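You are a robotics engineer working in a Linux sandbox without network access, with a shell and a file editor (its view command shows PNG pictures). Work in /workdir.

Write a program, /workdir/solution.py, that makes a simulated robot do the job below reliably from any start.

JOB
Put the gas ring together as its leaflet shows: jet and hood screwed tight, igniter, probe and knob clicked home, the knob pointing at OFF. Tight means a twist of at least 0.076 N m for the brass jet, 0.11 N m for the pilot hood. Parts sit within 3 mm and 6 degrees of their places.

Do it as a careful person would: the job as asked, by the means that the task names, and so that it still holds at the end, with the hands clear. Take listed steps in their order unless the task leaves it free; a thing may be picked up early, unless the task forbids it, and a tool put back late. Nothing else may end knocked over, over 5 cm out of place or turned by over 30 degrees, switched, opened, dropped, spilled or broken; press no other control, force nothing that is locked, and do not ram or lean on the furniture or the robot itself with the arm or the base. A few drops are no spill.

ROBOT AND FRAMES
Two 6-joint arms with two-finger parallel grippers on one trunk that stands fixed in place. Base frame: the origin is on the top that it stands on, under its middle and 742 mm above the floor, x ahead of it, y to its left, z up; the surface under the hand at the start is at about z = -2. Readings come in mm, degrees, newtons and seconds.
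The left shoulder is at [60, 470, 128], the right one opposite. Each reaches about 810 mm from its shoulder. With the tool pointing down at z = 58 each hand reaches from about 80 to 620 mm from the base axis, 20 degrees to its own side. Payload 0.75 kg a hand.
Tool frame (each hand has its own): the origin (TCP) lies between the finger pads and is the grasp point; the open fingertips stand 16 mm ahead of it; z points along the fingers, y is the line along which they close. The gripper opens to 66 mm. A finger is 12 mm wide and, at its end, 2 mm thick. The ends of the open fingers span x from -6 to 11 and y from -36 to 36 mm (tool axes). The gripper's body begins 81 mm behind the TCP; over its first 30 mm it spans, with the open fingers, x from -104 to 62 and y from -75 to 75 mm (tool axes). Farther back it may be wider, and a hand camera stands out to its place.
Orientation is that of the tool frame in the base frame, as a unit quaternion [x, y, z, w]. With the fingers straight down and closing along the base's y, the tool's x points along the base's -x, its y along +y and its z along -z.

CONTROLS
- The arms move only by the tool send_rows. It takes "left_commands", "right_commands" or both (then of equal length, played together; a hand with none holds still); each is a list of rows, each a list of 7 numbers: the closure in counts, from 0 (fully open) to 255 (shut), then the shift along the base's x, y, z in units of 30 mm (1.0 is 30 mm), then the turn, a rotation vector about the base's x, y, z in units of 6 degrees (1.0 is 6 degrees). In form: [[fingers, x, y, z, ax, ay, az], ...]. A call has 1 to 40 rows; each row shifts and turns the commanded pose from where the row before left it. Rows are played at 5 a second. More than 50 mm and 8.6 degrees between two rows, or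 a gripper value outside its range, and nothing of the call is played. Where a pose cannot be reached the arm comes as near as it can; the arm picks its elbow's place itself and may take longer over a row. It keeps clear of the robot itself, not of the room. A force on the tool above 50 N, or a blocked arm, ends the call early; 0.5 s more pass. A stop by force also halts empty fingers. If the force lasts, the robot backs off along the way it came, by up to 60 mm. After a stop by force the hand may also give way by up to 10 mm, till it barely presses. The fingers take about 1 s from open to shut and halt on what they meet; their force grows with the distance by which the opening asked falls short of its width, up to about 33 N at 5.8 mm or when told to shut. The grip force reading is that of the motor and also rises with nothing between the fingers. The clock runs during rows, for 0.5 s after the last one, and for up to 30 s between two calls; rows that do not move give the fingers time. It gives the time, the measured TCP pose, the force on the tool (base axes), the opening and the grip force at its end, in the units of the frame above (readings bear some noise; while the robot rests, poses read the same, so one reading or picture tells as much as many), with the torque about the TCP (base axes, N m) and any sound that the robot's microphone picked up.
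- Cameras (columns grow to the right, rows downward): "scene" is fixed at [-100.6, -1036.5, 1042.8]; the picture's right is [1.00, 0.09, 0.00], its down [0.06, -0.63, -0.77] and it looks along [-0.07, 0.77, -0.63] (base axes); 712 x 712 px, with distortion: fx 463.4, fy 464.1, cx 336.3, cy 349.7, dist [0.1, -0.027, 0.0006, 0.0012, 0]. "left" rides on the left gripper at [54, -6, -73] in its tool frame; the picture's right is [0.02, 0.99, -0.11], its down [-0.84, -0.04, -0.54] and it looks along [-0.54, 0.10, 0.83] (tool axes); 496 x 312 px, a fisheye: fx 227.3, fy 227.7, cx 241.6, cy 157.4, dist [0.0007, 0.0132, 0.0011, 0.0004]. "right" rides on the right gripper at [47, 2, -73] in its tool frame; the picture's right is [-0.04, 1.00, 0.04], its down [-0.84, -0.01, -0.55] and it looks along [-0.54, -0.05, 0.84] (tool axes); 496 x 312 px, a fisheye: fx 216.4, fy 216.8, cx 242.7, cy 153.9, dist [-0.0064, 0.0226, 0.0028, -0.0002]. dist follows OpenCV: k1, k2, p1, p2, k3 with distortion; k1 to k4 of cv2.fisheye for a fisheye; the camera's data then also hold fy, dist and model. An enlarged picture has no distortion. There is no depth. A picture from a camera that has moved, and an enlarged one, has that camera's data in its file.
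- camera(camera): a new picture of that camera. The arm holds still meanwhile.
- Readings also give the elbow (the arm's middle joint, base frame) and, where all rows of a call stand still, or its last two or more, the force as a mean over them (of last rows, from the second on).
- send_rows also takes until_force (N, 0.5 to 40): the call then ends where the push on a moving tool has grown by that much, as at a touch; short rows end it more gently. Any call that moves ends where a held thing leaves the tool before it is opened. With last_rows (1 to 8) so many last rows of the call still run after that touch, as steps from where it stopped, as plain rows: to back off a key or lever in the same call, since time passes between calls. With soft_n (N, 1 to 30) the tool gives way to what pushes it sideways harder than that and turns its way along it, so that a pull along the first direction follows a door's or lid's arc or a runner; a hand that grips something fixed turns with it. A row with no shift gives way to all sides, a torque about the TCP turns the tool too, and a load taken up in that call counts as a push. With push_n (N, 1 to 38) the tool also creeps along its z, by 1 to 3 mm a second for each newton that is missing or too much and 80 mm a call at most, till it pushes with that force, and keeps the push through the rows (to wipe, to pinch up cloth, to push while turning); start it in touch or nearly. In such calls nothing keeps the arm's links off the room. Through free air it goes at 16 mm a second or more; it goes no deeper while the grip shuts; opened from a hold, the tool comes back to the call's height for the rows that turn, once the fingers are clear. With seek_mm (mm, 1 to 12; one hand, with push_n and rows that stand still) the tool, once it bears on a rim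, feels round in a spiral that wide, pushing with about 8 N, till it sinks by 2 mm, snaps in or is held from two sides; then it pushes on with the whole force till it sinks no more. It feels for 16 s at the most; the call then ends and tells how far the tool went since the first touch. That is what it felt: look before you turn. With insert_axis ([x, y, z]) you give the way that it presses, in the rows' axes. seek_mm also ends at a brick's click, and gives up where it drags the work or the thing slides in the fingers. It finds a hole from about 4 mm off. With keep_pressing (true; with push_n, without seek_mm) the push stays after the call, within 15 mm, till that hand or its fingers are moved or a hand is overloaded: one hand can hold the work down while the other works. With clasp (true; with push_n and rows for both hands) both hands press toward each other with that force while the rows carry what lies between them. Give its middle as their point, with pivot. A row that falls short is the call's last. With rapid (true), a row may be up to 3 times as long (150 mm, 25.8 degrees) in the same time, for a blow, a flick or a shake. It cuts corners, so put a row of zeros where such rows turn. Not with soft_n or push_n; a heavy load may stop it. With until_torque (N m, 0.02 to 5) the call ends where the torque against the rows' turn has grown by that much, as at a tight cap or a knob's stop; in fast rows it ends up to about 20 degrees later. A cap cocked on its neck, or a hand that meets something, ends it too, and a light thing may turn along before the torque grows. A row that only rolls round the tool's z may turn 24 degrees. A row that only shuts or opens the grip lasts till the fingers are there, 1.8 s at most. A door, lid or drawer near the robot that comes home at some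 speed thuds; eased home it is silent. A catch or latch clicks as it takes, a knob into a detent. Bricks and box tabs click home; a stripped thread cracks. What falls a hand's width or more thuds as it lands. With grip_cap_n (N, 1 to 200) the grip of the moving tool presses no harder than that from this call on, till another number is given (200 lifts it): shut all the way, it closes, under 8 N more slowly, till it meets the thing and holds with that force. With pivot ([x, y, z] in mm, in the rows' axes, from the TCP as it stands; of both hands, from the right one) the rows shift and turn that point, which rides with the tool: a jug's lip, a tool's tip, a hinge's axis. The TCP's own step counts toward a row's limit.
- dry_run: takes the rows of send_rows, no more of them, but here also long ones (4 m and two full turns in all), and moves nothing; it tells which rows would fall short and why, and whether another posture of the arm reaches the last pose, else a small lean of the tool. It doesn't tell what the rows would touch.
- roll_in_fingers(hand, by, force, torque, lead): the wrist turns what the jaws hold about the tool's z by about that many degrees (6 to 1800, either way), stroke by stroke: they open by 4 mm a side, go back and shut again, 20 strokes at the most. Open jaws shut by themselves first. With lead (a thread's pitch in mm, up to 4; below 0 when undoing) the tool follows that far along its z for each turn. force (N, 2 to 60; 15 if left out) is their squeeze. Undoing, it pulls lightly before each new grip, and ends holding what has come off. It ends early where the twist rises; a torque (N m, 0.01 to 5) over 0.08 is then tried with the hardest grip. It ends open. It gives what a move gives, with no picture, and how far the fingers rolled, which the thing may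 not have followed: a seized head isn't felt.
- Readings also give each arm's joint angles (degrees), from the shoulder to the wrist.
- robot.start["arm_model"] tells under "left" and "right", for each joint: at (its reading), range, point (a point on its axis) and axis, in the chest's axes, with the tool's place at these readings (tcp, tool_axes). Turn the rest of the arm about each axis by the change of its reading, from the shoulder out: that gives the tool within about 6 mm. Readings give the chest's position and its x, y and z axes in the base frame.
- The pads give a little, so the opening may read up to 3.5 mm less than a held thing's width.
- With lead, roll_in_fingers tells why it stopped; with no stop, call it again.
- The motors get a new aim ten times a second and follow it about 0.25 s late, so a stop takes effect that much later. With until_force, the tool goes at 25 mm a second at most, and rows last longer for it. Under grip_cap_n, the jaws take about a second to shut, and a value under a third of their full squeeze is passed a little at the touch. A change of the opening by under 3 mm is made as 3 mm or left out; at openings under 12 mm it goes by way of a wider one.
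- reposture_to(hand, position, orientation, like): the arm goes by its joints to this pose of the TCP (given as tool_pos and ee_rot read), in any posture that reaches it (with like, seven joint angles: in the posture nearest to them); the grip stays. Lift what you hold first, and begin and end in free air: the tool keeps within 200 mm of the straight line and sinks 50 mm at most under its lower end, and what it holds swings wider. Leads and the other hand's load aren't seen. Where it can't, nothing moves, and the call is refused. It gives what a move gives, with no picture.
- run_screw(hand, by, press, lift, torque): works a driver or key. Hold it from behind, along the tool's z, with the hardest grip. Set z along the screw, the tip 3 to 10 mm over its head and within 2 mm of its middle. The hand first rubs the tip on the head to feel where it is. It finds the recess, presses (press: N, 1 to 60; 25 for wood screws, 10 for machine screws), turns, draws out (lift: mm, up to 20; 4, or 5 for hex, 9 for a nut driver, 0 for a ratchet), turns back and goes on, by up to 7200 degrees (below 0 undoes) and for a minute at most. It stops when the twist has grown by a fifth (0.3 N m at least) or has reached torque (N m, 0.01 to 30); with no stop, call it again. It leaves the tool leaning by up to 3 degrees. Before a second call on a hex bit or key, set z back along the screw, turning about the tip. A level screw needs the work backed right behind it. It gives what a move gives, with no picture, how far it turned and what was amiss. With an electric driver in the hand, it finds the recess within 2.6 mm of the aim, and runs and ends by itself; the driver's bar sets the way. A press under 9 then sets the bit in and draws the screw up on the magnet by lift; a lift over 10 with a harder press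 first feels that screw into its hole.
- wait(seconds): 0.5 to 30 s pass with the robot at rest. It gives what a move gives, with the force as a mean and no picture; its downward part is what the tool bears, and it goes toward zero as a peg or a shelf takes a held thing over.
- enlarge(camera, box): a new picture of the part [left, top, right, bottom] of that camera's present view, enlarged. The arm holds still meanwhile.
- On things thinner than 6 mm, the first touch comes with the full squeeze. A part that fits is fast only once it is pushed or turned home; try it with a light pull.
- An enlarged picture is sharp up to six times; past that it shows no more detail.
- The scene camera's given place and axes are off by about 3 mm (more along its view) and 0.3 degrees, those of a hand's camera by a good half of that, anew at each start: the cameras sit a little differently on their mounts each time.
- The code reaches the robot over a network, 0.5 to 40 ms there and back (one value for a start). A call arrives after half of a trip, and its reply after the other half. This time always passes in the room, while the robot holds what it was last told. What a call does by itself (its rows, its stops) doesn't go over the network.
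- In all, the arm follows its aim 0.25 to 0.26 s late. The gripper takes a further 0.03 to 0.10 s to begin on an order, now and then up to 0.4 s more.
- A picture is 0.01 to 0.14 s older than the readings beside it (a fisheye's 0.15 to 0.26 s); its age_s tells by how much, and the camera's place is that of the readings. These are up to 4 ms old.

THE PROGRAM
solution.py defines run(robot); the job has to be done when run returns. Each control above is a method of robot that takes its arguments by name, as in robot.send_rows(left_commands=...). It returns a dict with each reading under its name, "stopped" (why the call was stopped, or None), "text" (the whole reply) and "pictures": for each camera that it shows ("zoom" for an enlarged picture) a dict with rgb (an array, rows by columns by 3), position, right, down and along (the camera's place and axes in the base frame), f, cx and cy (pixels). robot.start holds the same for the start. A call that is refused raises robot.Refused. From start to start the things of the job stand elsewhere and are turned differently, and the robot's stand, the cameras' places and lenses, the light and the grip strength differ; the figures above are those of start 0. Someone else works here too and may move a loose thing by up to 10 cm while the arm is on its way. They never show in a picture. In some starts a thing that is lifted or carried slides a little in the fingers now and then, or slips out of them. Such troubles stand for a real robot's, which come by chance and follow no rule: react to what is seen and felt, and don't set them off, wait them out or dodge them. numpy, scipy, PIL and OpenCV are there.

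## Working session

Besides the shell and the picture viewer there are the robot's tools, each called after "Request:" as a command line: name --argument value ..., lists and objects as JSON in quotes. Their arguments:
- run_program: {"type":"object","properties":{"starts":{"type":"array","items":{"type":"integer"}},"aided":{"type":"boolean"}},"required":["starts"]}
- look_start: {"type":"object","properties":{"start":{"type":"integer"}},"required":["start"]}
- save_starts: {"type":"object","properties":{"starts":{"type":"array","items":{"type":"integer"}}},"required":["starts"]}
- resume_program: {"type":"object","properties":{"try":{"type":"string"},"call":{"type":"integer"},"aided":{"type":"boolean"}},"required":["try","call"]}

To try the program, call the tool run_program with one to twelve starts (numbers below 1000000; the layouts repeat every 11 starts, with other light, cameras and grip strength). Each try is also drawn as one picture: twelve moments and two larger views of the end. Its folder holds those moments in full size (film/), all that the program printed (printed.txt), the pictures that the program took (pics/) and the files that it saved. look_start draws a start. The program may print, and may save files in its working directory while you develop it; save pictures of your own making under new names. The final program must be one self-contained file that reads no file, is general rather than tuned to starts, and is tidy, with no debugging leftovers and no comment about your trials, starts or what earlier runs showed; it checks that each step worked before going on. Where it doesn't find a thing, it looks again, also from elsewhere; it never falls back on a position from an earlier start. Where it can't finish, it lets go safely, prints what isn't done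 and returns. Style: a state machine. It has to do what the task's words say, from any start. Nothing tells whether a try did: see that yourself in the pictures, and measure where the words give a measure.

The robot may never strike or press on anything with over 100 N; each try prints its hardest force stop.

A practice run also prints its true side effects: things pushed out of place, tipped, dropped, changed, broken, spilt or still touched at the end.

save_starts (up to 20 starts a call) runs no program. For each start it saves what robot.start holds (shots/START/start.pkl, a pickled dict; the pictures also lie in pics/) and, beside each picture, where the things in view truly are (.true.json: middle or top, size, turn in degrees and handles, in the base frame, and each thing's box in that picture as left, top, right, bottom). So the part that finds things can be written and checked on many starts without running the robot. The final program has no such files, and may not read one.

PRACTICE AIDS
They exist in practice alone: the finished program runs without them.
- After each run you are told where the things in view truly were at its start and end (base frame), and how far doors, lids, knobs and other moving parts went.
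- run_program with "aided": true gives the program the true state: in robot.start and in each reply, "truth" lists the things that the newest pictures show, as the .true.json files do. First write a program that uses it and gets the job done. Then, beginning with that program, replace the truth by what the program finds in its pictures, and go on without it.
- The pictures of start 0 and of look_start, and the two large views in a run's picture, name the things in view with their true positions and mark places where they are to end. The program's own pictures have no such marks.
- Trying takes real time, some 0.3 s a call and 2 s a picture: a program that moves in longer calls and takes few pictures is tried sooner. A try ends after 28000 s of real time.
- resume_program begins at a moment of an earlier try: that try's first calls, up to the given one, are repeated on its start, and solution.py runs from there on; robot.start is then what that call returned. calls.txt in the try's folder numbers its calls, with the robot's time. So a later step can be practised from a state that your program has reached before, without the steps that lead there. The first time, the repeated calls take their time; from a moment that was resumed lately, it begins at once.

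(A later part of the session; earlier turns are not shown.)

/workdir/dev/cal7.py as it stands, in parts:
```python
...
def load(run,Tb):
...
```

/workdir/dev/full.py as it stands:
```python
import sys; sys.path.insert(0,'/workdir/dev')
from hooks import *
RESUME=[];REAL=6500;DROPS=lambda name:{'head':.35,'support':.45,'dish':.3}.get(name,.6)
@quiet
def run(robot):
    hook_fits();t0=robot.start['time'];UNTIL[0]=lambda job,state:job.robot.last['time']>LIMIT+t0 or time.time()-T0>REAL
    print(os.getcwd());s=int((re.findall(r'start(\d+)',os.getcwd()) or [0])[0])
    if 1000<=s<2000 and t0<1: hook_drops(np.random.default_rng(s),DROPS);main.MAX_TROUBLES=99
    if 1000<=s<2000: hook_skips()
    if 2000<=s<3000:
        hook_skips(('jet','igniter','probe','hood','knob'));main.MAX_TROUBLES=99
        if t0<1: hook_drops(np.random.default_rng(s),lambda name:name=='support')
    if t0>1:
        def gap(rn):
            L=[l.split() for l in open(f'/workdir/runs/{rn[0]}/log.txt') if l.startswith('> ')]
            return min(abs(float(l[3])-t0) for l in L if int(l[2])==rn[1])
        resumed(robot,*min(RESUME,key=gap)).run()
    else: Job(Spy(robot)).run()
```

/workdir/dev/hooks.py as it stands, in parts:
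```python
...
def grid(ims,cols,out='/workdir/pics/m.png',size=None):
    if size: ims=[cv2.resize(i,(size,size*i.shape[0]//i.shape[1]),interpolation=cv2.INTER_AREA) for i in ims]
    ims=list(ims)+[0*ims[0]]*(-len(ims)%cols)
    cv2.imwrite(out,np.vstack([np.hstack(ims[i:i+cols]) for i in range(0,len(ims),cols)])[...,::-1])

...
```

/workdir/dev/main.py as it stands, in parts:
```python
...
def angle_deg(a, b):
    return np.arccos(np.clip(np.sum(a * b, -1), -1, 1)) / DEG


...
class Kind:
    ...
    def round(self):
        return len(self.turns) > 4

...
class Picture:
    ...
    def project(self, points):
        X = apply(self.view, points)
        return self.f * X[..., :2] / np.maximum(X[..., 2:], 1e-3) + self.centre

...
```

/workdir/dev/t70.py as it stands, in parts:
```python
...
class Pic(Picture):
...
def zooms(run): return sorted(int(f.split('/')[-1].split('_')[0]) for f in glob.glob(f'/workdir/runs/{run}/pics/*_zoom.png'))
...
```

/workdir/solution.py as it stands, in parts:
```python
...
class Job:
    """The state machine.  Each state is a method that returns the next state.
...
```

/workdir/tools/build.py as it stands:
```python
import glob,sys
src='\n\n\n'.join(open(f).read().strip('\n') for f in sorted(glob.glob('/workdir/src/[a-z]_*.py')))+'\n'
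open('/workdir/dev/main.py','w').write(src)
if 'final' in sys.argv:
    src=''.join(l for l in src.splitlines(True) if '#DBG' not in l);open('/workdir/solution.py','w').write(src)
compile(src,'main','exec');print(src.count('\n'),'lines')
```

Request:
run_program --starts '[94,95,96,97,98,99,122,123,124,125]'

```text
start 94: the program ran to its end; ended at 1821 s after 1733 calls; force stops 0; side effects: none; picture: runs/046_start94/film.png
truly, at the start (base frame, mm): gas ring body middle [318.0, 59.0, 26.0], turned -103.0 degrees; air collar middle [522.0, 411.0, 17.0], turned 34.0 degrees; burner dish middle [316.0, 347.0, 10.0], turned 170.0 degrees; burner cross middle [467.0, 280.0, 20.0], turned -96.0 degrees; burner head middle [499.0, 195.0, 7.0], turned 74.0 degrees; burner head middle [514.0, 146.0, 7.0], turned -84.0 degrees; burner head middle [503.0, -34.0, 7.0], turned 2.0 degrees; burner head middle [518.0, 36.0, 7.0], turned -76.0 degrees; pan support middle [302.0, -182.0, 50.0], turned -93.0 degrees; pan support middle [349.0, -185.0, 50.0], turned -93.0 degrees; pan support middle [396.0, -187.0, 50.0], turned -93.0 degrees; pan support middle [443.0, -189.0, 50.0], turned -93.0 degrees; brass jet middle [137.0, -43.0, 6.0], turned 33.0 degrees; pilot hood middle [212.0, -187.0, 5.0], turned 120.0 degrees; spark igniter middle [324.0, -289.0, 33.0], turned -66.0 degrees; flame probe middle [408.0, -250.0, 33.0], turned 156.0 degrees
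truly, at the end (base frame, mm): gas ring body middle [318.0, 59.0, 26.0], turned -103.0 degrees; air collar middle [317.0, 93.0, 55.0], turned 165.0 degrees; burner dish middle [318.0, 92.0, 42.0], turned 158.0 degrees; burner cross middle [317.0, 93.0, 86.0], turned -13.0 degrees; burner head middle [279.0, 101.0, 94.0], turned 158.0 degrees; burner head middle [309.0, 55.0, 94.0], turned -29.0 degrees; burner head middle [355.0, 84.0, 94.0], turned -87.0 degrees; burner head middle [326.0, 130.0, 94.0], turned -15.0 degrees; pan support middle [360.0, 25.0, 75.0], turned -58.0 degrees; pan support middle [250.0, 50.0, 75.0], turned -148.0 degrees; pan support middle [385.0, 135.0, 75.0], turned 33.0 degrees; pan support middle [275.0, 160.0, 75.0], turned 122.0 degrees; brass jet middle [317.0, 93.0, 53.0], turned 24.0 degrees; pilot hood middle [317.0, 93.0, 107.0], turned -94.0 degrees; spark igniter middle [301.0, 119.0, 65.0], turned -124.0 degrees; flame probe middle [291.0, 76.0, 65.0], turned 114.0 degrees
The gas ring is assembled.

start 95: the program ran to its end; ended at 1913 s after 1802 calls; force stops 0; side effects: none; picture: runs/046_start95/film.png
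truly, at the start (base frame, mm): gas ring body middle [232.0, 142.0, 24.0], turned -96.0 degrees; air collar middle [414.0, 455.0, 15.0], turned 95.0 degrees; burner dish middle [248.0, 400.0, 7.0], turned -80.0 degrees; burner cross middle [479.0, 385.0, 18.0], turned -97.0 degrees; burner head middle [437.0, 203.0, 5.0], turned -101.0 degrees; burner head middle [479.0, 168.0, 5.0], turned -51.0 degrees; burner head middle [457.0, 58.0, 5.0], turned -75.0 degrees; burner head middle [132.0, -285.0, 5.0], turned -55.0 degrees; pan support middle [295.0, -139.0, 48.0], turned -92.0 degrees; pan support middle [343.0, -141.0, 48.0], turned -92.0 degrees; pan support middle [391.0, -143.0, 48.0], turned -92.0 degrees; pan support middle [439.0, -145.0, 48.0], turned -92.0 degrees; brass jet middle [201.0, -187.0, 3.0], turned 173.0 degrees; pilot hood middle [491.0, -225.0, 3.0], turned 93.0 degrees; spark igniter middle [325.0, -225.0, 33.0], turned -92.0 degrees; flame probe middle [423.0, -215.0, 31.0], turned -34.0 degrees
truly, at the end (base frame, mm): gas ring body middle [232.0, 142.0, 24.0], turned -96.0 degrees; air collar middle [227.0, 176.0, 53.0], turned -96.0 degrees; burner dish middle [228.0, 175.0, 40.0], turned -87.0 degrees; burner cross middle [228.0, 175.0, 85.0], turned 174.0 degrees; burner head middle [188.0, 179.0, 93.0], turned -33.0 degrees; burner head middle [223.0, 136.0, 93.0], turned 10.0 degrees; burner head middle [231.0, 215.0, 93.0], turned -71.0 degrees; burner head middle [266.0, 171.0, 93.0], turned -61.0 degrees; pan support middle [277.0, 114.0, 73.0], turned -51.0 degrees; pan support middle [290.0, 226.0, 73.0], turned 39.0 degrees; pan support middle [165.0, 126.0, 73.0], turned -141.0 degrees; pan support middle [177.0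, 238.0, 73.0], turned 129.0 degrees; brass jet middle [227.0, 176.0, 52.0], turned -12.0 degrees; pilot hood middle [228.0, 175.0, 107.0], turned 3.0 degrees; spark igniter middle [207.0, 201.0, 64.0], turned -144.0 degrees; flame probe middle [202.0, 156.0, 64.0], turned -83.0 degrees
The gas ring is assembled.

start 96: the program ran to its end; ended at 1855 s after 1761 calls; force stops 0; side effects: none; picture: runs/046_start96/film.png
truly, at the start (base frame, mm): gas ring body middle [231.0, 63.0, 20.0], turned -178.0 degrees; air collar middle [552.0, 465.0, 12.0], turned 19.0 degrees; burner dish middle [253.0, 372.0, 4.0], turned -88.0 degrees; burner cross middle [446.0, 357.0, 14.0], turned -82.0 degrees; burner head middle [148.0, -99.0, 1.0], turned -82.0 degrees; burner head middle [425.0, 175.0, 1.0], turned -69.0 degrees; burner head middle [538.0, -157.0, 1.0], turned -70.0 degrees; burner head middle [497.0, 260.0, 1.0], turned 97.0 degrees; pan support middle [284.0, -171.0, 45.0], turned -83.0 degrees; pan support middle [333.0, -165.0, 45.0], turned -83.0 degrees; pan support middle [381.0, -159.0, 45.0], turned -83.0 degrees; pan support middle [429.0, -153.0, 45.0], turned -83.0 degrees; brass jet middle [197.0, -87.0, 0.0], turned -170.0 degrees; pilot hood middle [408.0, -12.0, -1.0], turned -152.0 degrees; spark igniter middle [310.0, -242.0, 28.0], turned 104.0 degrees; flame probe middle [406.0, -242.0, 30.0], turned -83.0 degrees
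truly, at the end (base frame, mm): gas ring body middle [232.0, 64.0, 20.0], turned -179.0 degrees; air collar middle [266.0, 73.0, 50.0], turned 91.0 degrees; burner dish middle [266.0, 73.0, 37.0], turned -95.0 degrees; burner cross middle [266.0, 74.0, 83.0], turned -89.0 degrees; burner head middle [305.0, 74.0, 91.0], turned -98.0 degrees; burner head middle [265.0, 113.0, 91.0], turned 142.0 degrees; burner head middle [266.0, 34.0, 91.0], turned -74.0 degrees; burner head middle [226.0, 73.0, 91.0], turned 90.0 degrees; pan support middle [207.0, 129.0, 70.0], turned 136.0 degrees; pan support middle [210.0, 15.0, 70.0], turned -134.0 degrees; pan support middle [322.0, 131.0, 70.0], turned 46.0 degrees; pan support middle [324.0, 17.0, 70.0], turned -44.0 degrees; brass jet middle [266.0, 73.0, 49.0], turned 95.0 degrees; pilot hood middle [266.0, 74.0, 105.0], turned -52.0 degrees; spark igniter middle [288.0, 96.0, 61.0], turned 31.0 degrees; flame probe middle [242.0, 95.0, 61.0], turned 53.0 degrees
The gas ring is assembled.

start 97: the program ran to its end; ended at 1794 s after 1736 calls; force stops 0; side effects: none; picture: runs/046_start97/film.png
truly, at the start (base frame, mm): gas ring body middle [241.0, 151.0, 23.0], turned -175.0 degrees; air collar middle [183.0, 349.0, 15.0], turned -82.0 degrees; burner dish middle [327.0, 363.0, 7.0], turned 17.0 degrees; burner cross middle [486.0, 438.0, 18.0], turned 111.0 degrees; burner head middle [594.0, 433.0, 5.0], turned -86.0 degrees; burner head middle [195.0, -152.0, 5.0], turned 118.0 degrees; burner head middle [460.0, 332.0, 5.0], turned 81.0 degrees; burner head middle [345.0, -34.0, 5.0], turned -95.0 degrees; pan support middle [305.0, -130.0, 48.0], turned -87.0 degrees;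 pan support middle [353.0, -127.0, 48.0], turned -87.0 degrees; pan support middle [401.0, -124.0, 48.0], turned -87.0 degrees; pan support middle [449.0, -122.0, 48.0], turned -87.0 degrees; brass jet middle [164.0, -11.0, 3.0], turned 1.0 degrees; pilot hood middle [433.0, 153.0, 3.0], turned 126.0 degrees; spark igniter middle [405.0, -202.0, 31.0], turned 88.0 degrees; flame probe middle [352.0, -185.0, 31.0], turned 29.0 degrees
truly, at the end (base frame, mm): gas ring body middle [243.0, 147.0, 23.0], turned -175.0 degrees; air collar middle [275.0, 158.0, 53.0], turned -84.0 degrees; burner dish middle [275.0, 159.0, 40.0], turned -23.0 degrees; burner cross middle [275.0, 158.0, 84.0], turned 95.0 degrees; burner head middle [236.0, 155.0, 93.0], turned -143.0 degrees; burner head middle [278.0, 119.0, 93.0], turned 136.0 degrees; burner head middle [272.0, 197.0, 93.0], turned -6.0 degrees; burner head middle [314.0, 161.0, 93.0], turned -165.0 degrees; pan support middle [215.0, 209.0, 72.0], turned 140.0 degrees; pan support middle [327.0, 219.0, 72.0], turned 50.0 degrees; pan support middle [336.0, 106.0, 72.0], turned -40.0 degrees; pan support middle [223.0, 97.0, 73.0], turned -130.0 degrees; brass jet middle [275.0, 158.0, 51.0], turned 117.0 degrees; pilot hood middle [275.0, 158.0, 106.0], turned -176.0 degrees; spark igniter middle [296.0, 182.0, 63.0], turned -38.0 degrees; flame probe middle [251.0, 179.0, 63.0], turned 49.0 degrees
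The gas ring is assembled.

start 98: the program ran to its end; ended at 1833 s after 1727 calls; force stops 0; side effects: none; picture: runs/046_start98/film.png
truly, at the start (base frame, mm): gas ring body middle [307.0, 137.0, 27.0], turned -83.0 degrees; air collar middle [419.0, 510.0, 18.0], turned -154.0 degrees; burner dish middle [269.0, 420.0, 10.0], turned -20.0 degrees; burner cross middle [438.0, 369.0, 21.0], turned -70.0 degrees; burner head middle [395.0, 447.0, 8.0], turned -82.0 degrees; burner head middle [473.0, 270.0, 8.0], turned -102.0 degrees; burner head middle [461.0, 190.0, 8.0], turned -112.0 degrees; burner head middle [505.0, 115.0, 8.0], turned -103.0 degrees; pan support middle [352.0, -82.0, 53.0], turned -88.0 degrees; pan support middle [402.0, -81.0, 53.0], turned -88.0 degrees; pan support middle [451.0, -79.0, 53.0], turned -88.0 degrees; pan support middle [501.0, -77.0, 53.0], turned -88.0 degrees; brass jet middle [122.0, 42.0, 6.0], turned 51.0 degrees; pilot hood middle [179.0, -296.0, 6.0], turned 77.0 degrees; spark igniter middle [452.0, -155.0, 35.0], turned -48.0 degrees; flame probe middle [382.0, -146.0, 35.0], turned -131.0 degrees
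truly, at the end (base frame, mm): gas ring body middle [307.0, 137.0, 27.0], turned -83.0 degrees; air collar middle [294.0, 171.0, 58.0], turned 8.0 degrees; burner dish middle [295.0, 170.0, 44.0], turned -22.0 degrees; burner cross middle [295.0, 170.0, 91.0], turned -83.0 degrees; burner head middle [255.0, 165.0, 99.0], turned -30.0 degrees; burner head middle [300.0, 130.0, 99.0], turned -39.0 degrees; burner head middle [289.0, 210.0, 99.0], turned -105.0 degrees; burner head middle [334.0, 176.0, 99.0], turned -88.0 degrees; pan support middle [345.0, 236.0, 78.0], turned 52.0 degrees; pan support middle [228.0, 222.0, 79.0], turned 142.0 degrees; pan support middle [360.0, 121.0, 78.0], turned -38.0 degrees; pan support middle [244.0, 106.0, 78.0], turned -128.0 degrees; brass jet middle [294.0, 171.0, 56.0], turned 136.0 degrees; pilot hood middle [295.0, 170.0, 113.0], turned -17.0 degrees; spark igniter middle [268.0, 191.0, 69.0], turned -87.0 degrees; flame probe middle [274.0, 145.0, 70.0], turned -169.0 degrees
The gas ring is assembled.

start 99: the program ran to its end; ended at 1919 s after 1832 calls; force stops 0; side effects: none; picture: runs/046_start99/film.png
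truly, at the start (base frame, mm): gas ring body middle [250.0, 175.0, 25.0], turned -174.0 degrees; air collar middle [467.0, 501.0, 17.0], turned -120.0 degrees; burner dish middle [293.0, 440.0, 10.0], turned 9.0 degrees; burner cross middle [438.0, 374.0, 20.0], turned -86.0 degrees; burner head middle [425.0, 232.0, 7.0], turned 129.0 degrees; burner head middle [564.0, 435.0, 7.0], turned 26.0 degrees; burner head middle [127.0, -34.0, 7.0], turned -96.0 degrees; burner head middle [445.0, 92.0, 7.0], turned -91.0 degrees; pan support middle [343.0, -123.0, 49.0], turned -74.0 degrees; pan support middle [388.0, -110.0, 49.0], turned -74.0 degrees; pan support middle [433.0, -97.0, 49.0], turned -74.0 degrees; pan support middle [477.0, -84.0, 49.0], turned -74.0 degrees; brass jet middle [214.0, -37.0, 6.0], turned 117.0 degrees; pilot hood middle [456.0, 181.0, 5.0], turned -119.0 degrees; spark igniter middle [401.0, -210.0, 33.0], turned -13.0 degrees; flame probe middle [464.0, -195.0, 33.0], turned -4.0 degrees
truly, at the end (base frame, mm): gas ring body middle [251.0, 175.0, 25.0], turned -174.0 degrees; air collar middle [282.0, 187.0, 54.0], turned -84.0 degrees; burner dish middle [283.0, 186.0, 41.0], turned 1.0 degrees; burner cross middle [281.0, 187.0, 85.0], turned -174.0 degrees; burner head middle [285.0, 150.0, 93.0], turned 49.0 degrees; burner head middle [319.0, 191.0, 93.0], turned -59.0 degrees; burner head middle [277.0, 226.0, 93.0], turned 176.0 degrees; burner head middle [244.0, 183.0, 93.0], turned -59.0 degrees; pan support middle [222.0, 235.0, 73.0], turned 141.0 degrees; pan support middle [331.0, 247.0, 73.0], turned 51.0 degrees; pan support middle [342.0, 138.0, 73.0], turned -39.0 degrees; pan support middle [232.0, 125.0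, 74.0], turned -129.0 degrees; brass jet middle [282.0, 186.0, 52.0], turned -124.0 degrees; pilot hood middle [281.0, 187.0, 106.0], turned 73.0 degrees; spark igniter middle [302.0, 210.0, 65.0], turned -128.0 degrees; flame probe middle [258.0, 206.0, 65.0], turned -13.0 degrees
The gas ring is assembled.

start 122: the program ran to its end; ended at 2241 s after 2010 calls; force stops 0; side effects: none; picture: runs/046_start122/film.png
truly, at the start (base frame, mm): gas ring body middle [115.0, 240.0, 20.0], turned 8.0 degrees; air collar middle [411.0, 597.0, 11.0], turned 152.0 degrees; burner dish middle [226.0, 563.0, 3.0], turned 110.0 degrees; burner cross middle [517.0, 574.0, 14.0], turned -82.0 degrees; burner head middle [442.0, 387.0, 1.0], turned 19.0 degrees; burner head middle [366.0, 348.0, 1.0], turned 8.0 degrees; burner head middle [394.0, 433.0, 1.0], turned -94.0 degrees; burner head middle [263.0, -49.0, 1.0], turned 82.0 degrees; pan support middle [333.0, 1.0, 45.0], turned -90.0 degrees; pan support middle [382.0, 1.0, 45.0], turned -90.0 degrees; pan support middle [431.0, 2.0, 45.0], turned -90.0 degrees; pan support middle [480.0, 2.0, 45.0], turned -90.0 degrees; brass jet middle [112.0, 16.0, -1.0], turned -18.0 degrees; pilot hood middle [344.0, 199.0, -1.0], turned -10.0 degrees; spark igniter middle [368.0, -85.0, 30.0], turned -90.0 degrees; flame probe middle [446.0, -85.0, 30.0], turned -90.0 degrees
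truly, at the end (base frame, mm): gas ring body middle [113.0, 242.0, 20.0], turned 7.0 degrees; air collar middle [80.0, 229.0, 51.0], turned 9.0 degrees; burner dish middle [81.0, 230.0, 37.0], turned -2.0 degrees; burner cross middle [80.0, 229.0, 83.0], turned -173.0 degrees; burner head middle [75.0, 269.0, 91.0], turned -110.0 degrees; burner head middle [40.0, 224.0, 91.0], turned -19.0 degrees; burner head middle [85.0, 190.0, 91.0], turned 93.0 degrees; burner head middle [120.0, 234.0, 91.0], turned -65.0 degrees; pan support middle [15.0, 279.0, 71.0], turned 142.0 degrees; pan support middle [131.0, 294.0, 71.0], turned 52.0 degrees; pan support middle [30.0, 164.0, 70.0], turned -128.0 degrees; pan support middle [145.0, 179.0, 70.0], turned -38.0 degrees; brass jet middle [80.0, 229.0, 49.0], turned 2.0 degrees; pilot hood middle [80.0, 229.0, 105.0], turned -100.0 degrees; spark igniter middle [60.0, 203.0, 61.0], turned -53.0 degrees; flame probe middle [106.0, 209.0, 62.0], turned -70.0 degrees
seat: the body is not where it was
seat: the body is not where it was
seat: the body is not where it was
seat: the body is not where it was
The gas ring is assembled.

start 123: the program ran to its end; ended at 1837 s after 1720 calls; force stops 0; side effects: none; picture: runs/046_start123/film.png
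truly, at the start (base frame, mm): gas ring body middle [246.0, 96.0, 18.0], turned 87.0 degrees; air collar middle [240.0, 343.0, 9.0], turned 47.0 degrees; burner dish middle [302.0, 493.0, 2.0], turned 61.0 degrees; burner cross middle [506.0, 434.0, 12.0], turned 135.0 degrees; burner head middle [407.0, 153.0, -1.0], turned -64.0 degrees; burner head middle [432.0, 267.0, -1.0], turned 100.0 degrees; burner head middle [489.0, 278.0, -1.0], turned -155.0 degrees; burner head middle [494.0, 178.0, -1.0], turned -50.0 degrees; pan support middle [331.0, -142.0, 42.0], turned -90.0 degrees; pan support middle [378.0, -142.0, 42.0], turned -90.0 degrees; pan support middle [425.0, -141.0, 42.0], turned -90.0 degrees; pan support middle [472.0, -141.0, 42.0], turned -90.0 degrees; brass jet middle [204.0, -133.0, -2.0], turned 15.0 degrees; pilot hood middle [86.0, 33.0, -3.0], turned -137.0 degrees; spark igniter middle [364.0, -224.0, 27.0], turned -90.0 degrees; flame probe middle [443.0, -198.0, 25.0], turned 78.0 degrees
truly, at the end (base frame, mm): gas ring body middle [246.0, 96.0, 18.0], turned 87.0 degrees; air collar middle [252.0, 63.0, 47.0], turned -5.0 degrees; burner dish middle [252.0, 62.0, 34.0], turned -16.0 degrees; burner cross middle [252.0, 63.0, 78.0], turned -4.0 degrees; burner head middle [249.0, 24.0, 86.0], turned -12.0 degrees; burner head middle [290.0, 60.0, 86.0], turned -80.0 degrees; burner head middle [254.0, 101.0, 86.0], turned 99.0 degrees; burner head middle [213.0, 65.0, 86.0], turned -87.0 degrees; pan support middle [303.0, 4.0, 66.0], turned -48.0 degrees; pan support middle [193.0, 11.0, 66.0], turned -138.0 degrees; pan support middle [200.0, 121.0, 66.0], turned 132.0 degrees; pan support middle [310.0, 115.0, 66.0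], turned 42.0 degrees; brass jet middle [252.0, 63.0, 45.0], turned -13.0 degrees; pilot hood middle [252.0, 63.0, 99.0], turned 23.0 degrees; spark igniter middle [272.0, 39.0, 57.0], turned -35.0 degrees; flame probe middle [275.0, 84.0, 57.0], turned 47.0 degrees
The gas ring is assembled.

start 124: the program ran to its end; ended at 2005 s after 1873 calls; force stops 0; side effects: none; picture: runs/046_start124/film.png
truly, at the start (base frame, mm): gas ring body middle [217.0, 177.0, 23.0], turned 84.0 degrees; air collar middle [483.0, 529.0, 14.0], turned 162.0 degrees; burner dish middle [254.0, 463.0, 6.0], turned 70.0 degrees; burner cross middle [447.0, 420.0, 17.0], turned -104.0 degrees; burner head middle [416.0, 243.0, 4.0], turned 58.0 degrees; burner head middle [112.0, -73.0, 4.0], turned 59.0 degrees; burner head middle [473.0, 53.0, 4.0], turned 10.0 degrees; burner head middle [428.0, 325.0, 4.0], turned -95.0 degrees; pan support middle [291.0, -116.0, 47.0], turned 21.0 degrees; pan support middle [338.0, -86.0, 47.0], turned -80.0 degrees; pan support middle [385.0, -77.0, 47.0], turned -80.0 degrees; pan support middle [433.0, -69.0, 47.0], turned -80.0 degrees; brass jet middle [179.0, -31.0, 2.0], turned 47.0 degrees; pilot hood middle [375.0, 167.0, 2.0], turned 68.0 degrees; spark igniter middle [331.0, -157.0, 30.0], turned 19.0 degrees; flame probe middle [414.0, -158.0, 32.0], turned -80.0 degrees
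truly, at the end (base frame, mm): gas ring body middle [214.0, 177.0, 23.0], turned 83.0 degrees; air collar middle [219.0, 143.0, 52.0], turned 82.0 degrees; burner dish middle [218.0, 144.0, 39.0], turned -2.0 degrees; burner cross middle [219.0, 143.0, 84.0], turned 173.0 degrees; burner head middle [180.0, 148.0, 92.0], turned 18.0 degrees; burner head middle [223.0, 182.0, 92.0], turned 8.0 degrees; burner head middle [214.0, 104.0, 92.0], turned 80.0 degrees; burner head middle [258.0, 139.0, 92.0], turned 82.0 degrees; pan support middle [269.0, 80.0, 72.0], turned -52.0 degrees; pan support middle [156.0, 94.0, 71.0], turned -142.0 degrees; pan support middle [169.0, 205.0, 71.0], turned 128.0 degrees; pan support middle [281.0, 193.0, 71.0], turned 38.0 degrees; brass jet middle [218.0, 143.0, 50.0], turned -144.0 degrees; pilot hood middle [219.0, 143.0, 105.0], turned 19.0 degrees; spark igniter middle [238.0, 118.0, 63.0], turned 18.0 degrees; flame probe middle [243.0, 163.0, 63.0], turned -27.0 degrees
The gas ring is assembled.

start 125: the program ran to its end; ended at 1893 s after 1824 calls; force stops 0; side effects: none; picture: runs/046_start125/film.png
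truly, at the start (base frame, mm): gas ring body middle [224.0, 129.0, 22.0], turned 169.0 degrees; air collar middle [520.0, 468.0, 14.0], turned -158.0 degrees; burner dish middle [256.0, 448.0, 6.0], turned 19.0 degrees; burner cross middle [426.0, 399.0, 17.0], turned -88.0 degrees; burner head middle [161.0, -172.0, 4.0], turned -19.0 degrees; burner head middle [438.0, 230.0, 4.0], turned -98.0 degrees; burner head middle [455.0, 162.0, 4.0], turned -74.0 degrees; burner head middle [466.0, 64.0, 4.0], turned -97.0 degrees; pan support middle [270.0, -82.0, 47.0], turned -93.0 degrees; pan support middle [318.0, -85.0, 47.0], turned -93.0 degrees; pan support middle [366.0, -87.0, 47.0], turned -93.0 degrees; pan support middle [414.0, -89.0, 47.0], turned -93.0 degrees; brass jet middle [166.0, -84.0, 2.0], turned -79.0 degrees; pilot hood middle [451.0, 304.0, 2.0], turned -42.0 degrees; spark igniter middle [300.0, -169.0, 32.0], turned -93.0 degrees; flame probe middle [377.0, -172.0, 32.0], turned -93.0 degrees
truly, at the end (base frame, mm): gas ring body middle [224.0, 129.0, 22.0], turned 169.0 degrees; air collar middle [259.0, 130.0, 52.0], turned 169.0 degrees; burner dish middle [259.0, 130.0, 39.0], turned 2.0 degrees; burner cross middle [260.0, 130.0, 84.0], turned -101.0 degrees; burner head middle [298.0, 122.0, 92.0], turned -121.0 degrees; burner head middle [221.0, 137.0, 92.0], turned -125.0 degrees; burner head middle [267.0, 168.0, 92.0], turned 143.0 degrees; burner head middle [252.0, 91.0, 92.0], turned -107.0 degrees; pan support middle [305.0, 63.0, 72.0], turned -56.0 degrees; pan support middle [326.0, 175.0, 72.0], turned 34.0 degrees; pan support middle [191.0, 85.0, 73.0], turned -146.0 degrees; pan support middle [213.0, 198.0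, 73.0], turned 124.0 degrees; brass jet middle [259.0, 130.0, 50.0], turned 92.0 degrees; pilot hood middle [260.0, 130.0, 106.0], turned -121.0 degrees; spark igniter middle [286.0, 148.0, 63.0], turned 17.0 degrees; flame probe middle [241.0, 157.0, 64.0], turned -120.0 degrees
The gas ring is assembled.
```

```bash
cd /workdir/dev; cat > t75.py <<'EOF'
from t70 import *
B={94:(318,59,-103),95:(232,142,-96),96:(232,64,-179),97:(243,147,-175),98:(307,137,-83),99:(251,175,-174),122:(113,242,7),123:(246,96,87),124:(214,177,83),125:(224,129,169)}
ims=[]
for s in B:
    run=f'046_start{s}';Z=zooms(run)
    p=Pic(run,Z[-16]);im=np.ascontiguousarray((255*(p.rgb/255)**.7).astype(np.uint8));cv2.putText(im,str(s),(6,36),0,1.2,(255,255,0),3);ims.append(im)
grid(ims,4,size=440)
EOF
python3 t75.py
```

```text
(no output)
```

View /workdir/pics/m.png

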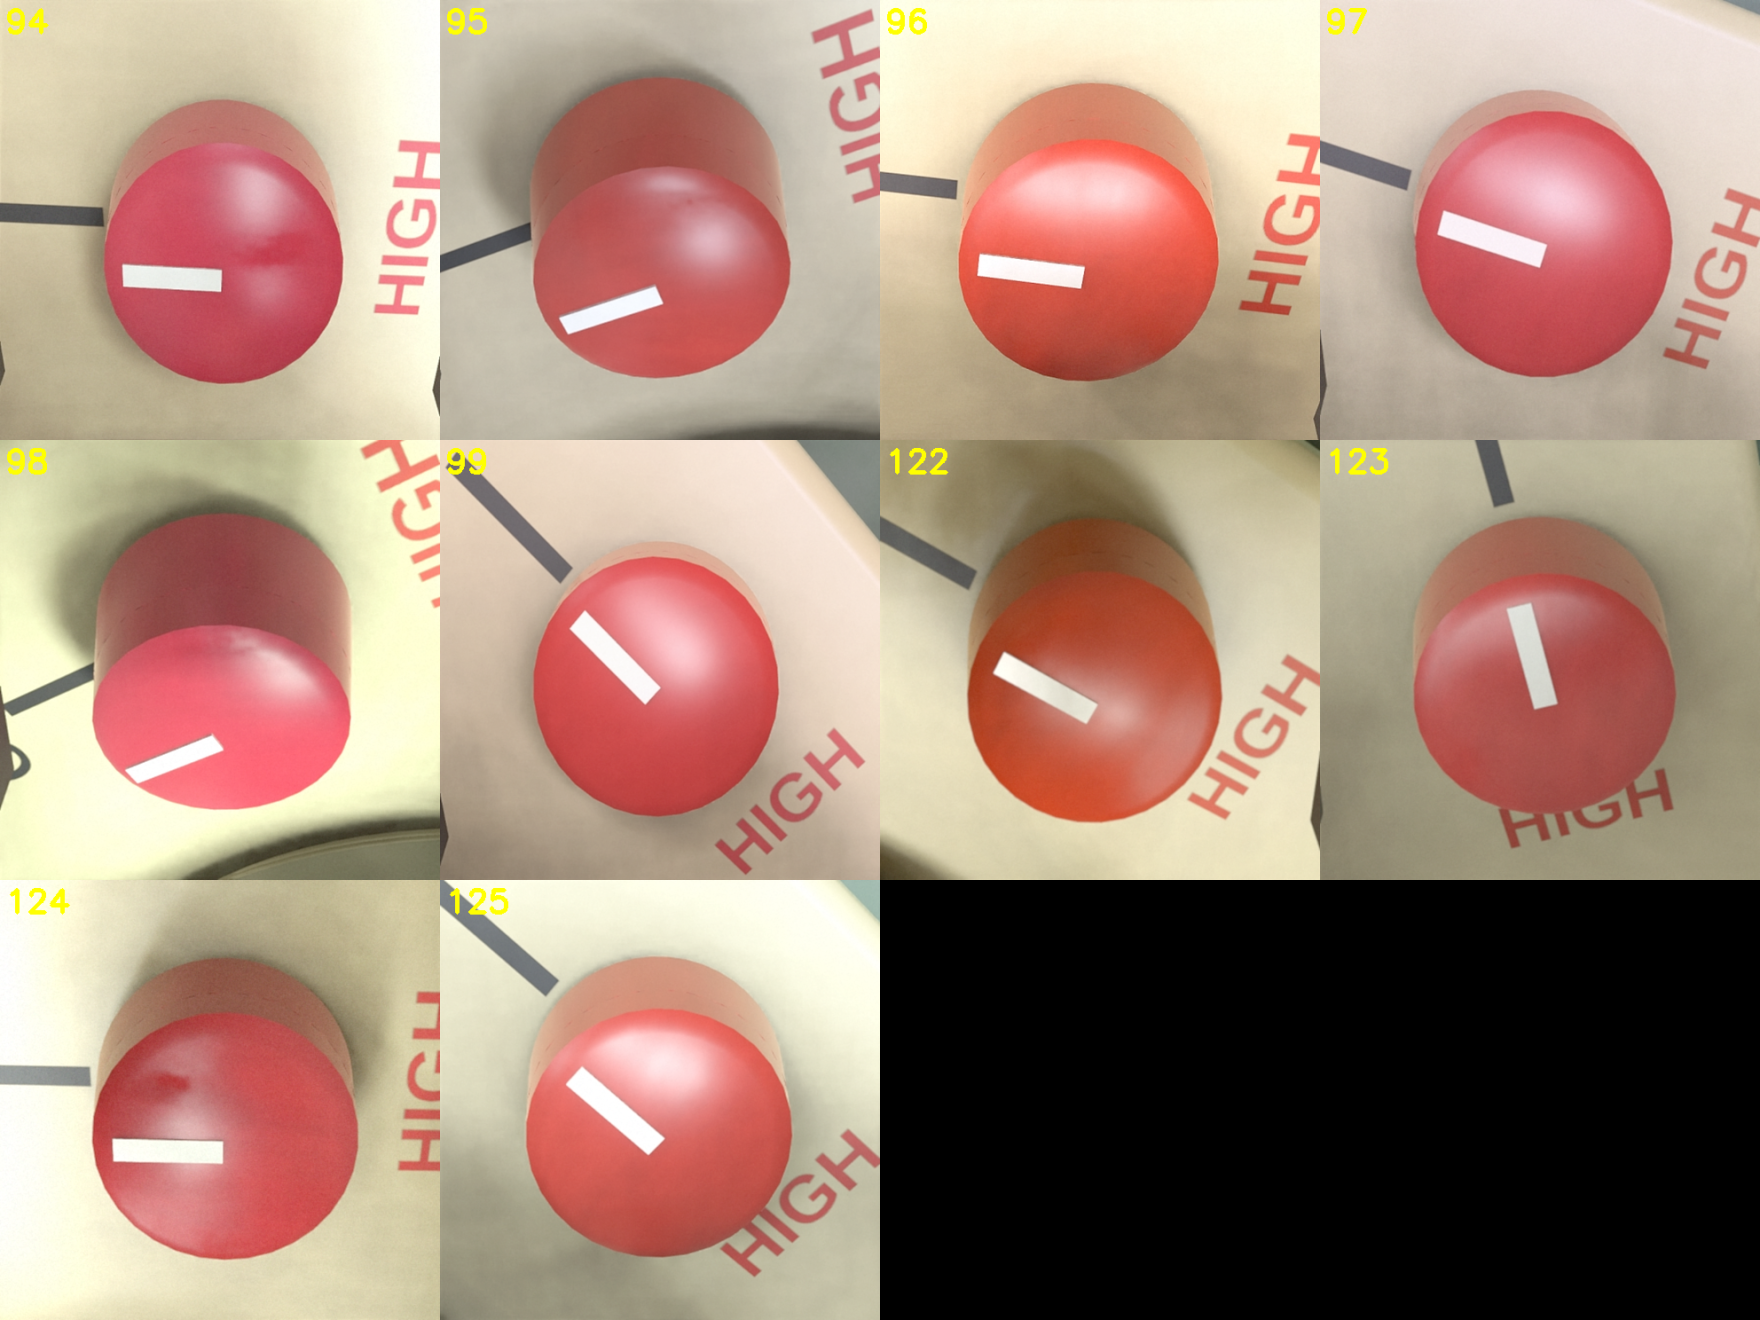

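View /workdir/runs/046_start122/film.png

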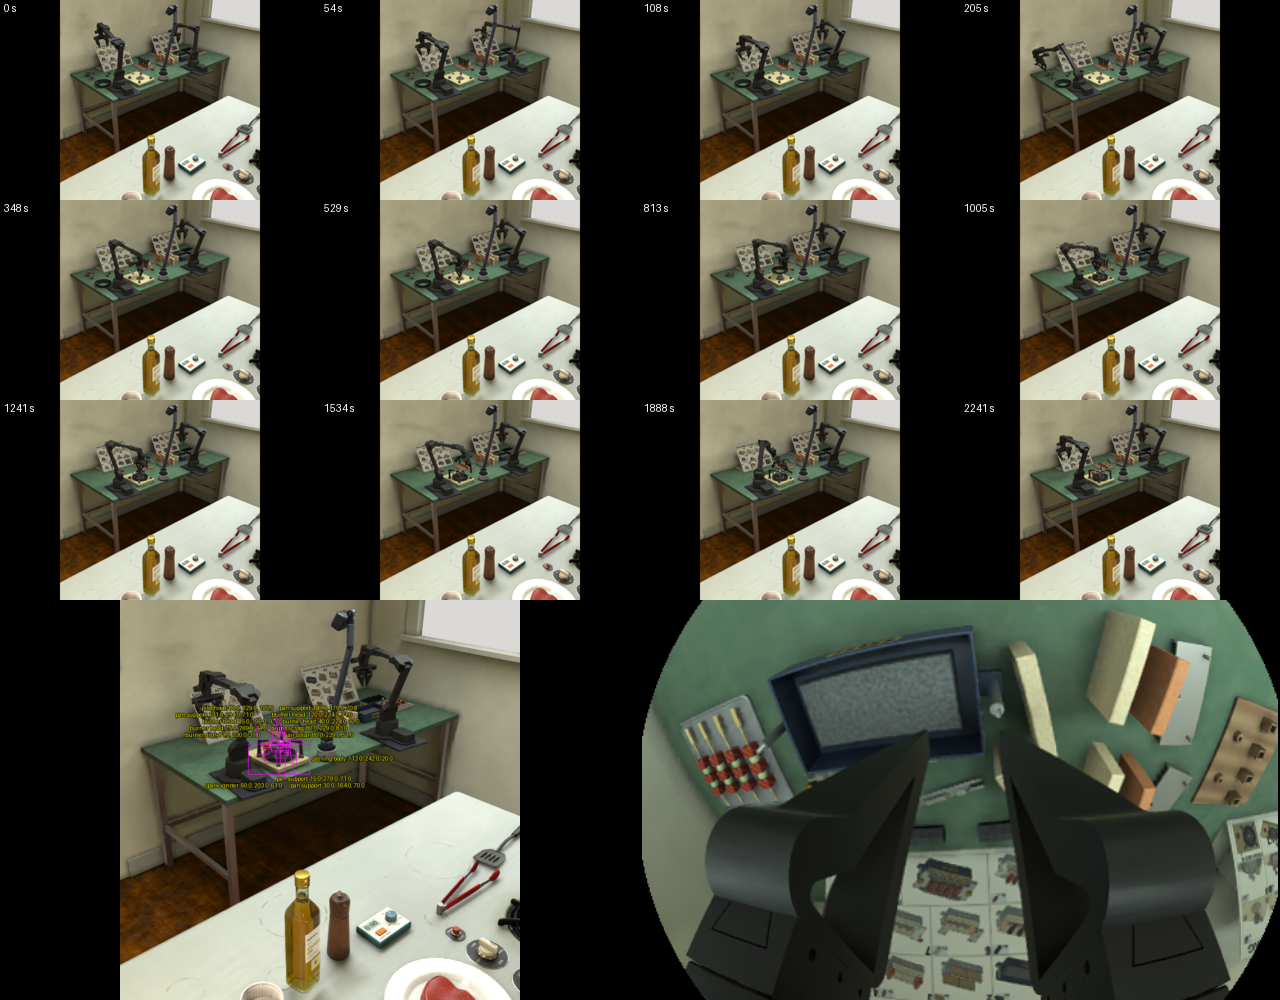

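```bash
cd /workdir/dev; cat > t76.py <<'EOF'
from t70 import *
run='046_start122';c=np.array([113,242,20.])
for n in zooms(run):
    d=json.load(open(f'/workdir/runs/{run}/pics/{n:03d}_zoom.json'))
    if n==zooms(run)[0]: print(d)
    p=Pic(run,n);r=norm(p.camera[:3,3]-c);u=p.project(c[None])[0]
    if n>250 and 280<r<380 and abs(u-248).max()<60 and p.f<420: print(n,round(r),round(p.f),u)
EOF
python3 t76.py; grep -c . ../runs/046_start122/calls.txt; cat ../runs/046_start*/printed.txt; grep -h -v "send_rows$\|wait$\|enlarge$" ../runs/046_start*/calls.txt | head -20
```

```text
{'position': [202.4, 499.6, 342.6], 'right': [-0.1658, 0.9862, -0.0052], 'down': [0.796, 0.137, 0.5896], 'along': [0.5821, 0.0936, -0.8077], 'f': 268.4, 'cx': 247.8, 'cy': 258.0, 'age_s': 0.171}
2010
seat: the body is not where it was
seat: the body is not where it was
seat: the body is not where it was
seat: the body is not where it was
The gas ring is assembled.
The gas ring is assembled.
The gas ring is assembled.
The gas ring is assembled.
The gas ring is assembled.
The gas ring is assembled.
The gas ring is assembled.
The gas ring is assembled.
The gas ring is assembled.
The gas ring is assembled.
```

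```bash
cd /workdir/dev; cat > t76.py <<'EOF'
from t70 import *
run='046_start122';c=np.array([113,242,20.]);Z=zooms(run);out=[]
for k,n in enumerate(Z):
    d=json.load(open(f'/workdir/runs/{run}/pics/{n:03d}_zoom.json'));v=c-d['position'];r=norm(v)
    if n>250 and 285<r<380 and angle_deg(v/r,np.array(d['along']))<22 and d['f']<420: print(k,n,round(r),d['f']);out.append(k)
ims=[]
for k in out[:6]:
    for j in (k-1,k):
        p=Pic(run,Z[j]);im=np.ascontiguousarray((255*(p.rgb/255)**.7).astype(np.uint8));cv2.putText(im,str(Z[j]),(6,36),0,1.2,(255,255,0),3);ims.append(im)
grid(ims,4,size=440)
EOF
python3 t76.py
```

```text
300 1424 305 268.4
377 1731 361 268.4
```

View /workdir/pics/m.png

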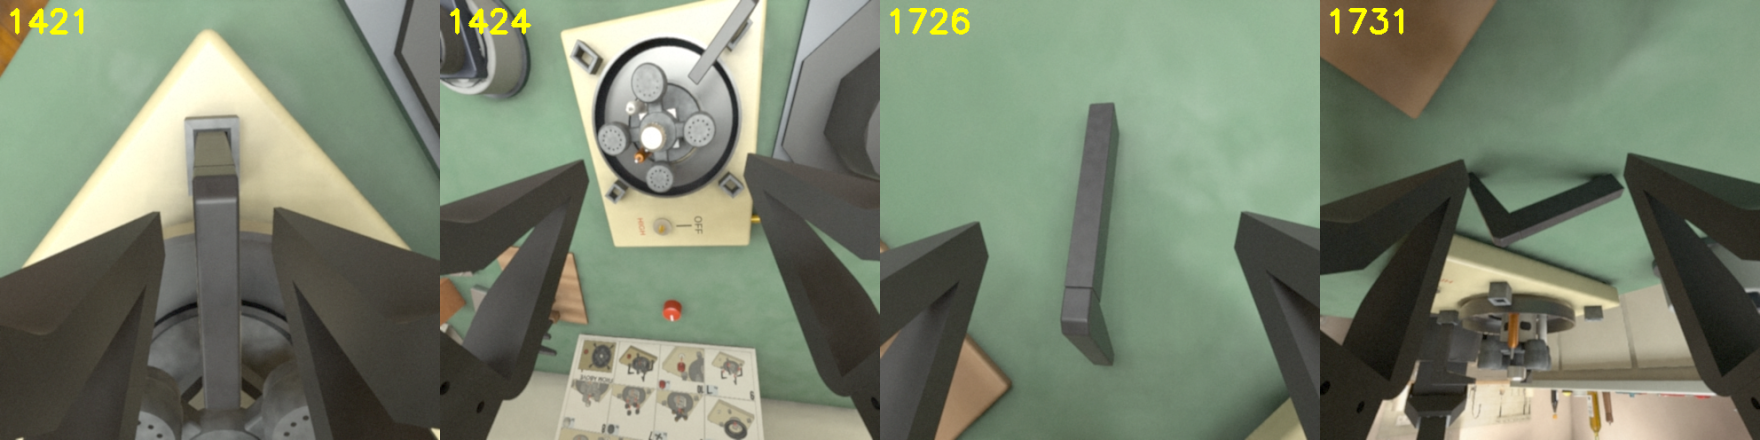

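```bash
cd /workdir/dev; cat > t77.py <<'EOF'
from t70 import *
run='046_start122';Z=zooms(run);ims=[]
for n in Z[335:377]:
    p=Pic(run,n);im=np.ascontiguousarray((255*(p.rgb/255)**.7).astype(np.uint8));cv2.putText(im,str(n),(6,46),0,1.6,(255,255,0),4);ims.append(im)
grid(ims,7,size=250)
EOF
python3 t77.py
```

```text
(no output)
```

View /workdir/pics/m.png

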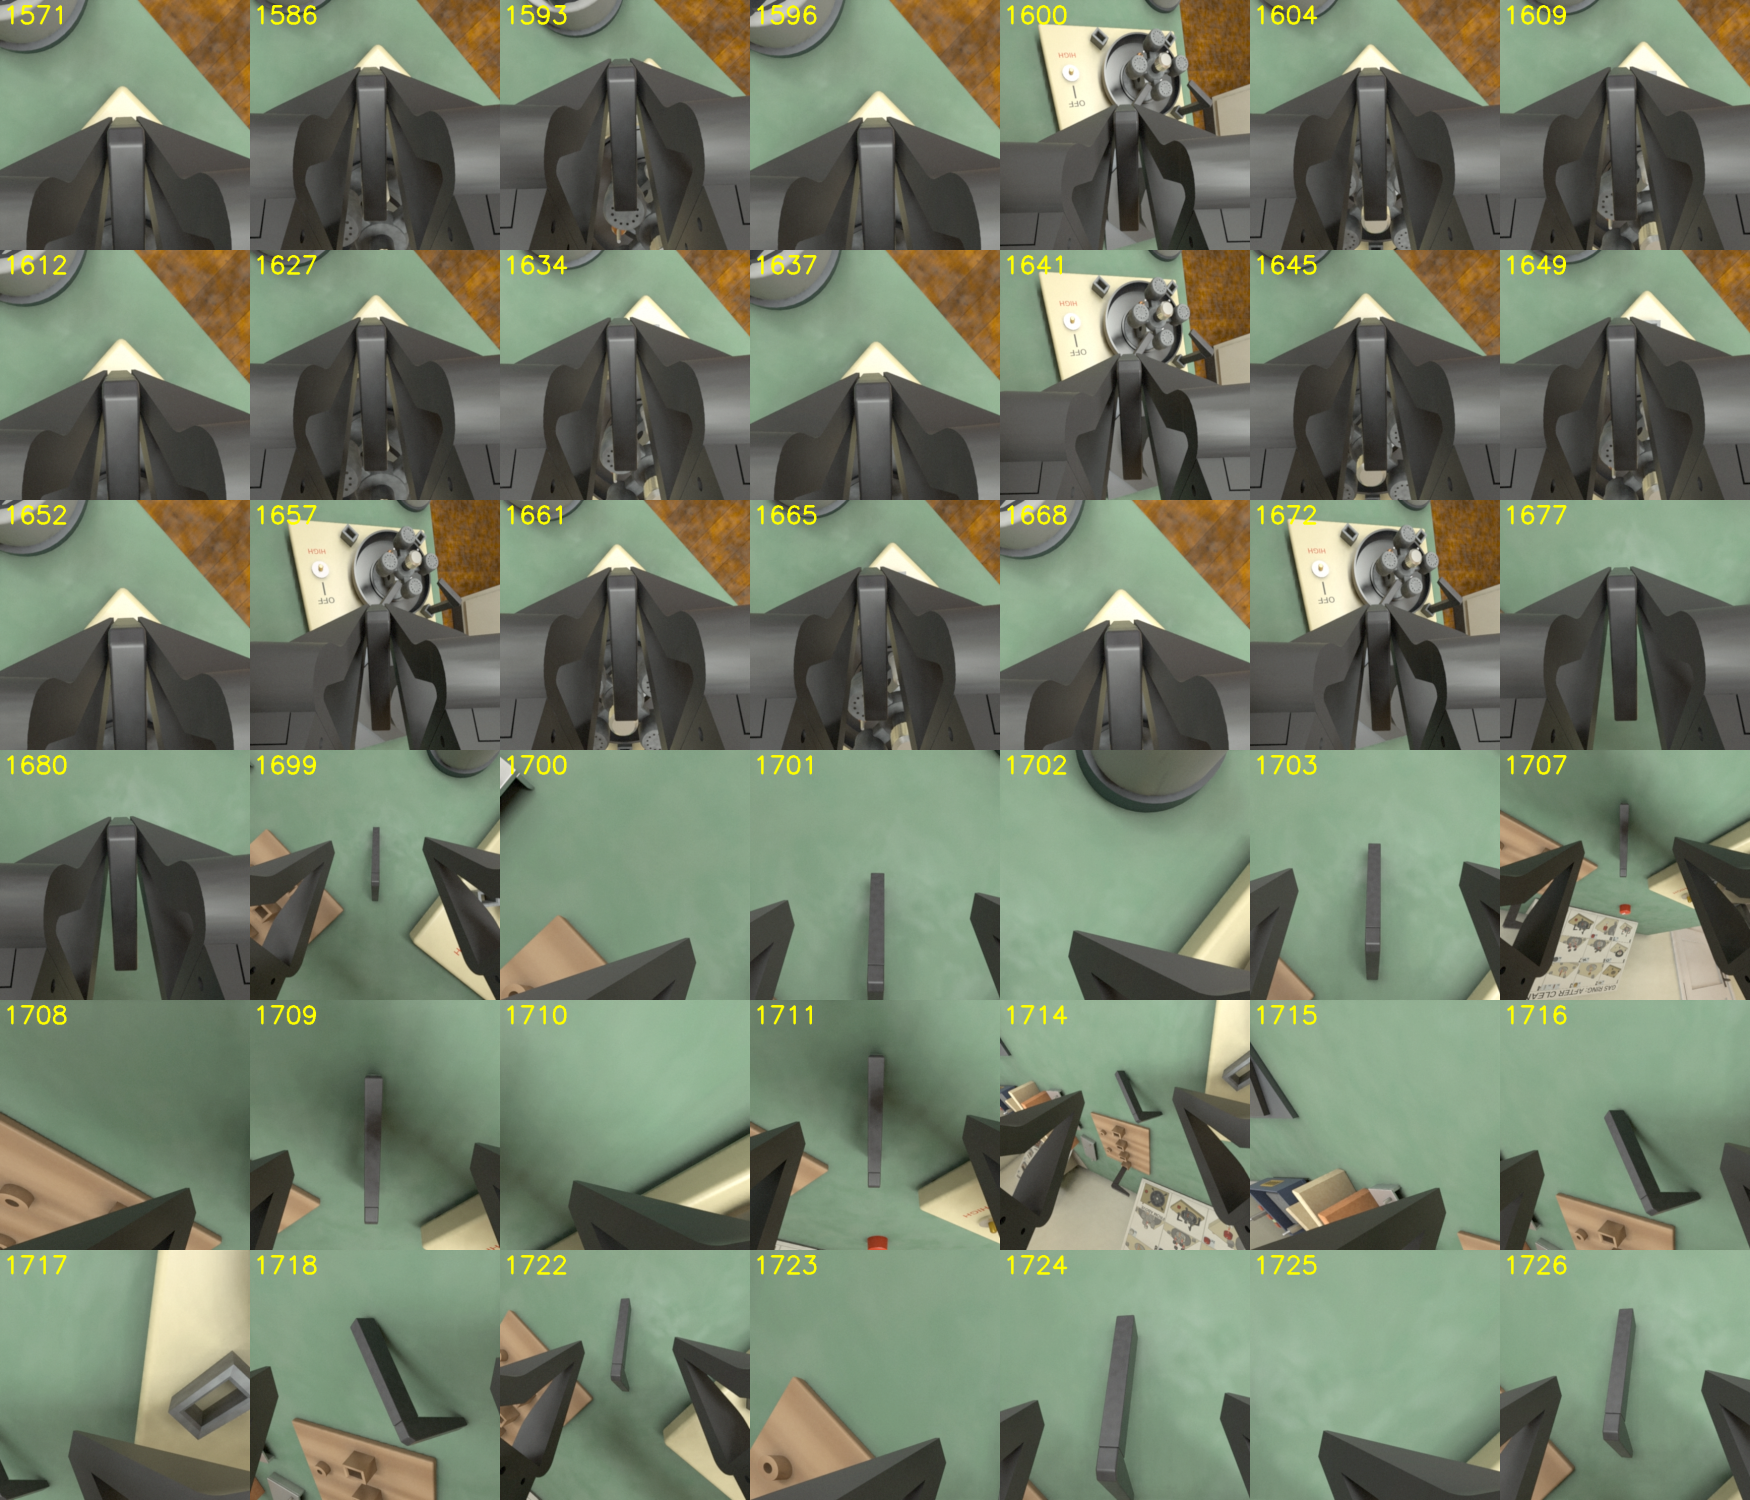

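```bash
cd /workdir; python3 tools/build.py; (cat dev/full.py; cat <<'EOF'
RESUME=[('043_start76',1140)];LIMIT=130
_old=Job.set_true;_n=[0]
def _skip(job):
    _n[0]+=1
    if _n[0]>1: _old(job)
Job.set_true=_skip
EOF
) > solution.py; sed -n 1138,1142p runs/043_start76/calls.txt
```

```text
2405 lines
1138 1141.1 s send_rows
1139 1142.1 s wait
1140 1142.2 s enlarge
1141 1143.2 s send_rows
1142 1144.0 s send_rows
```

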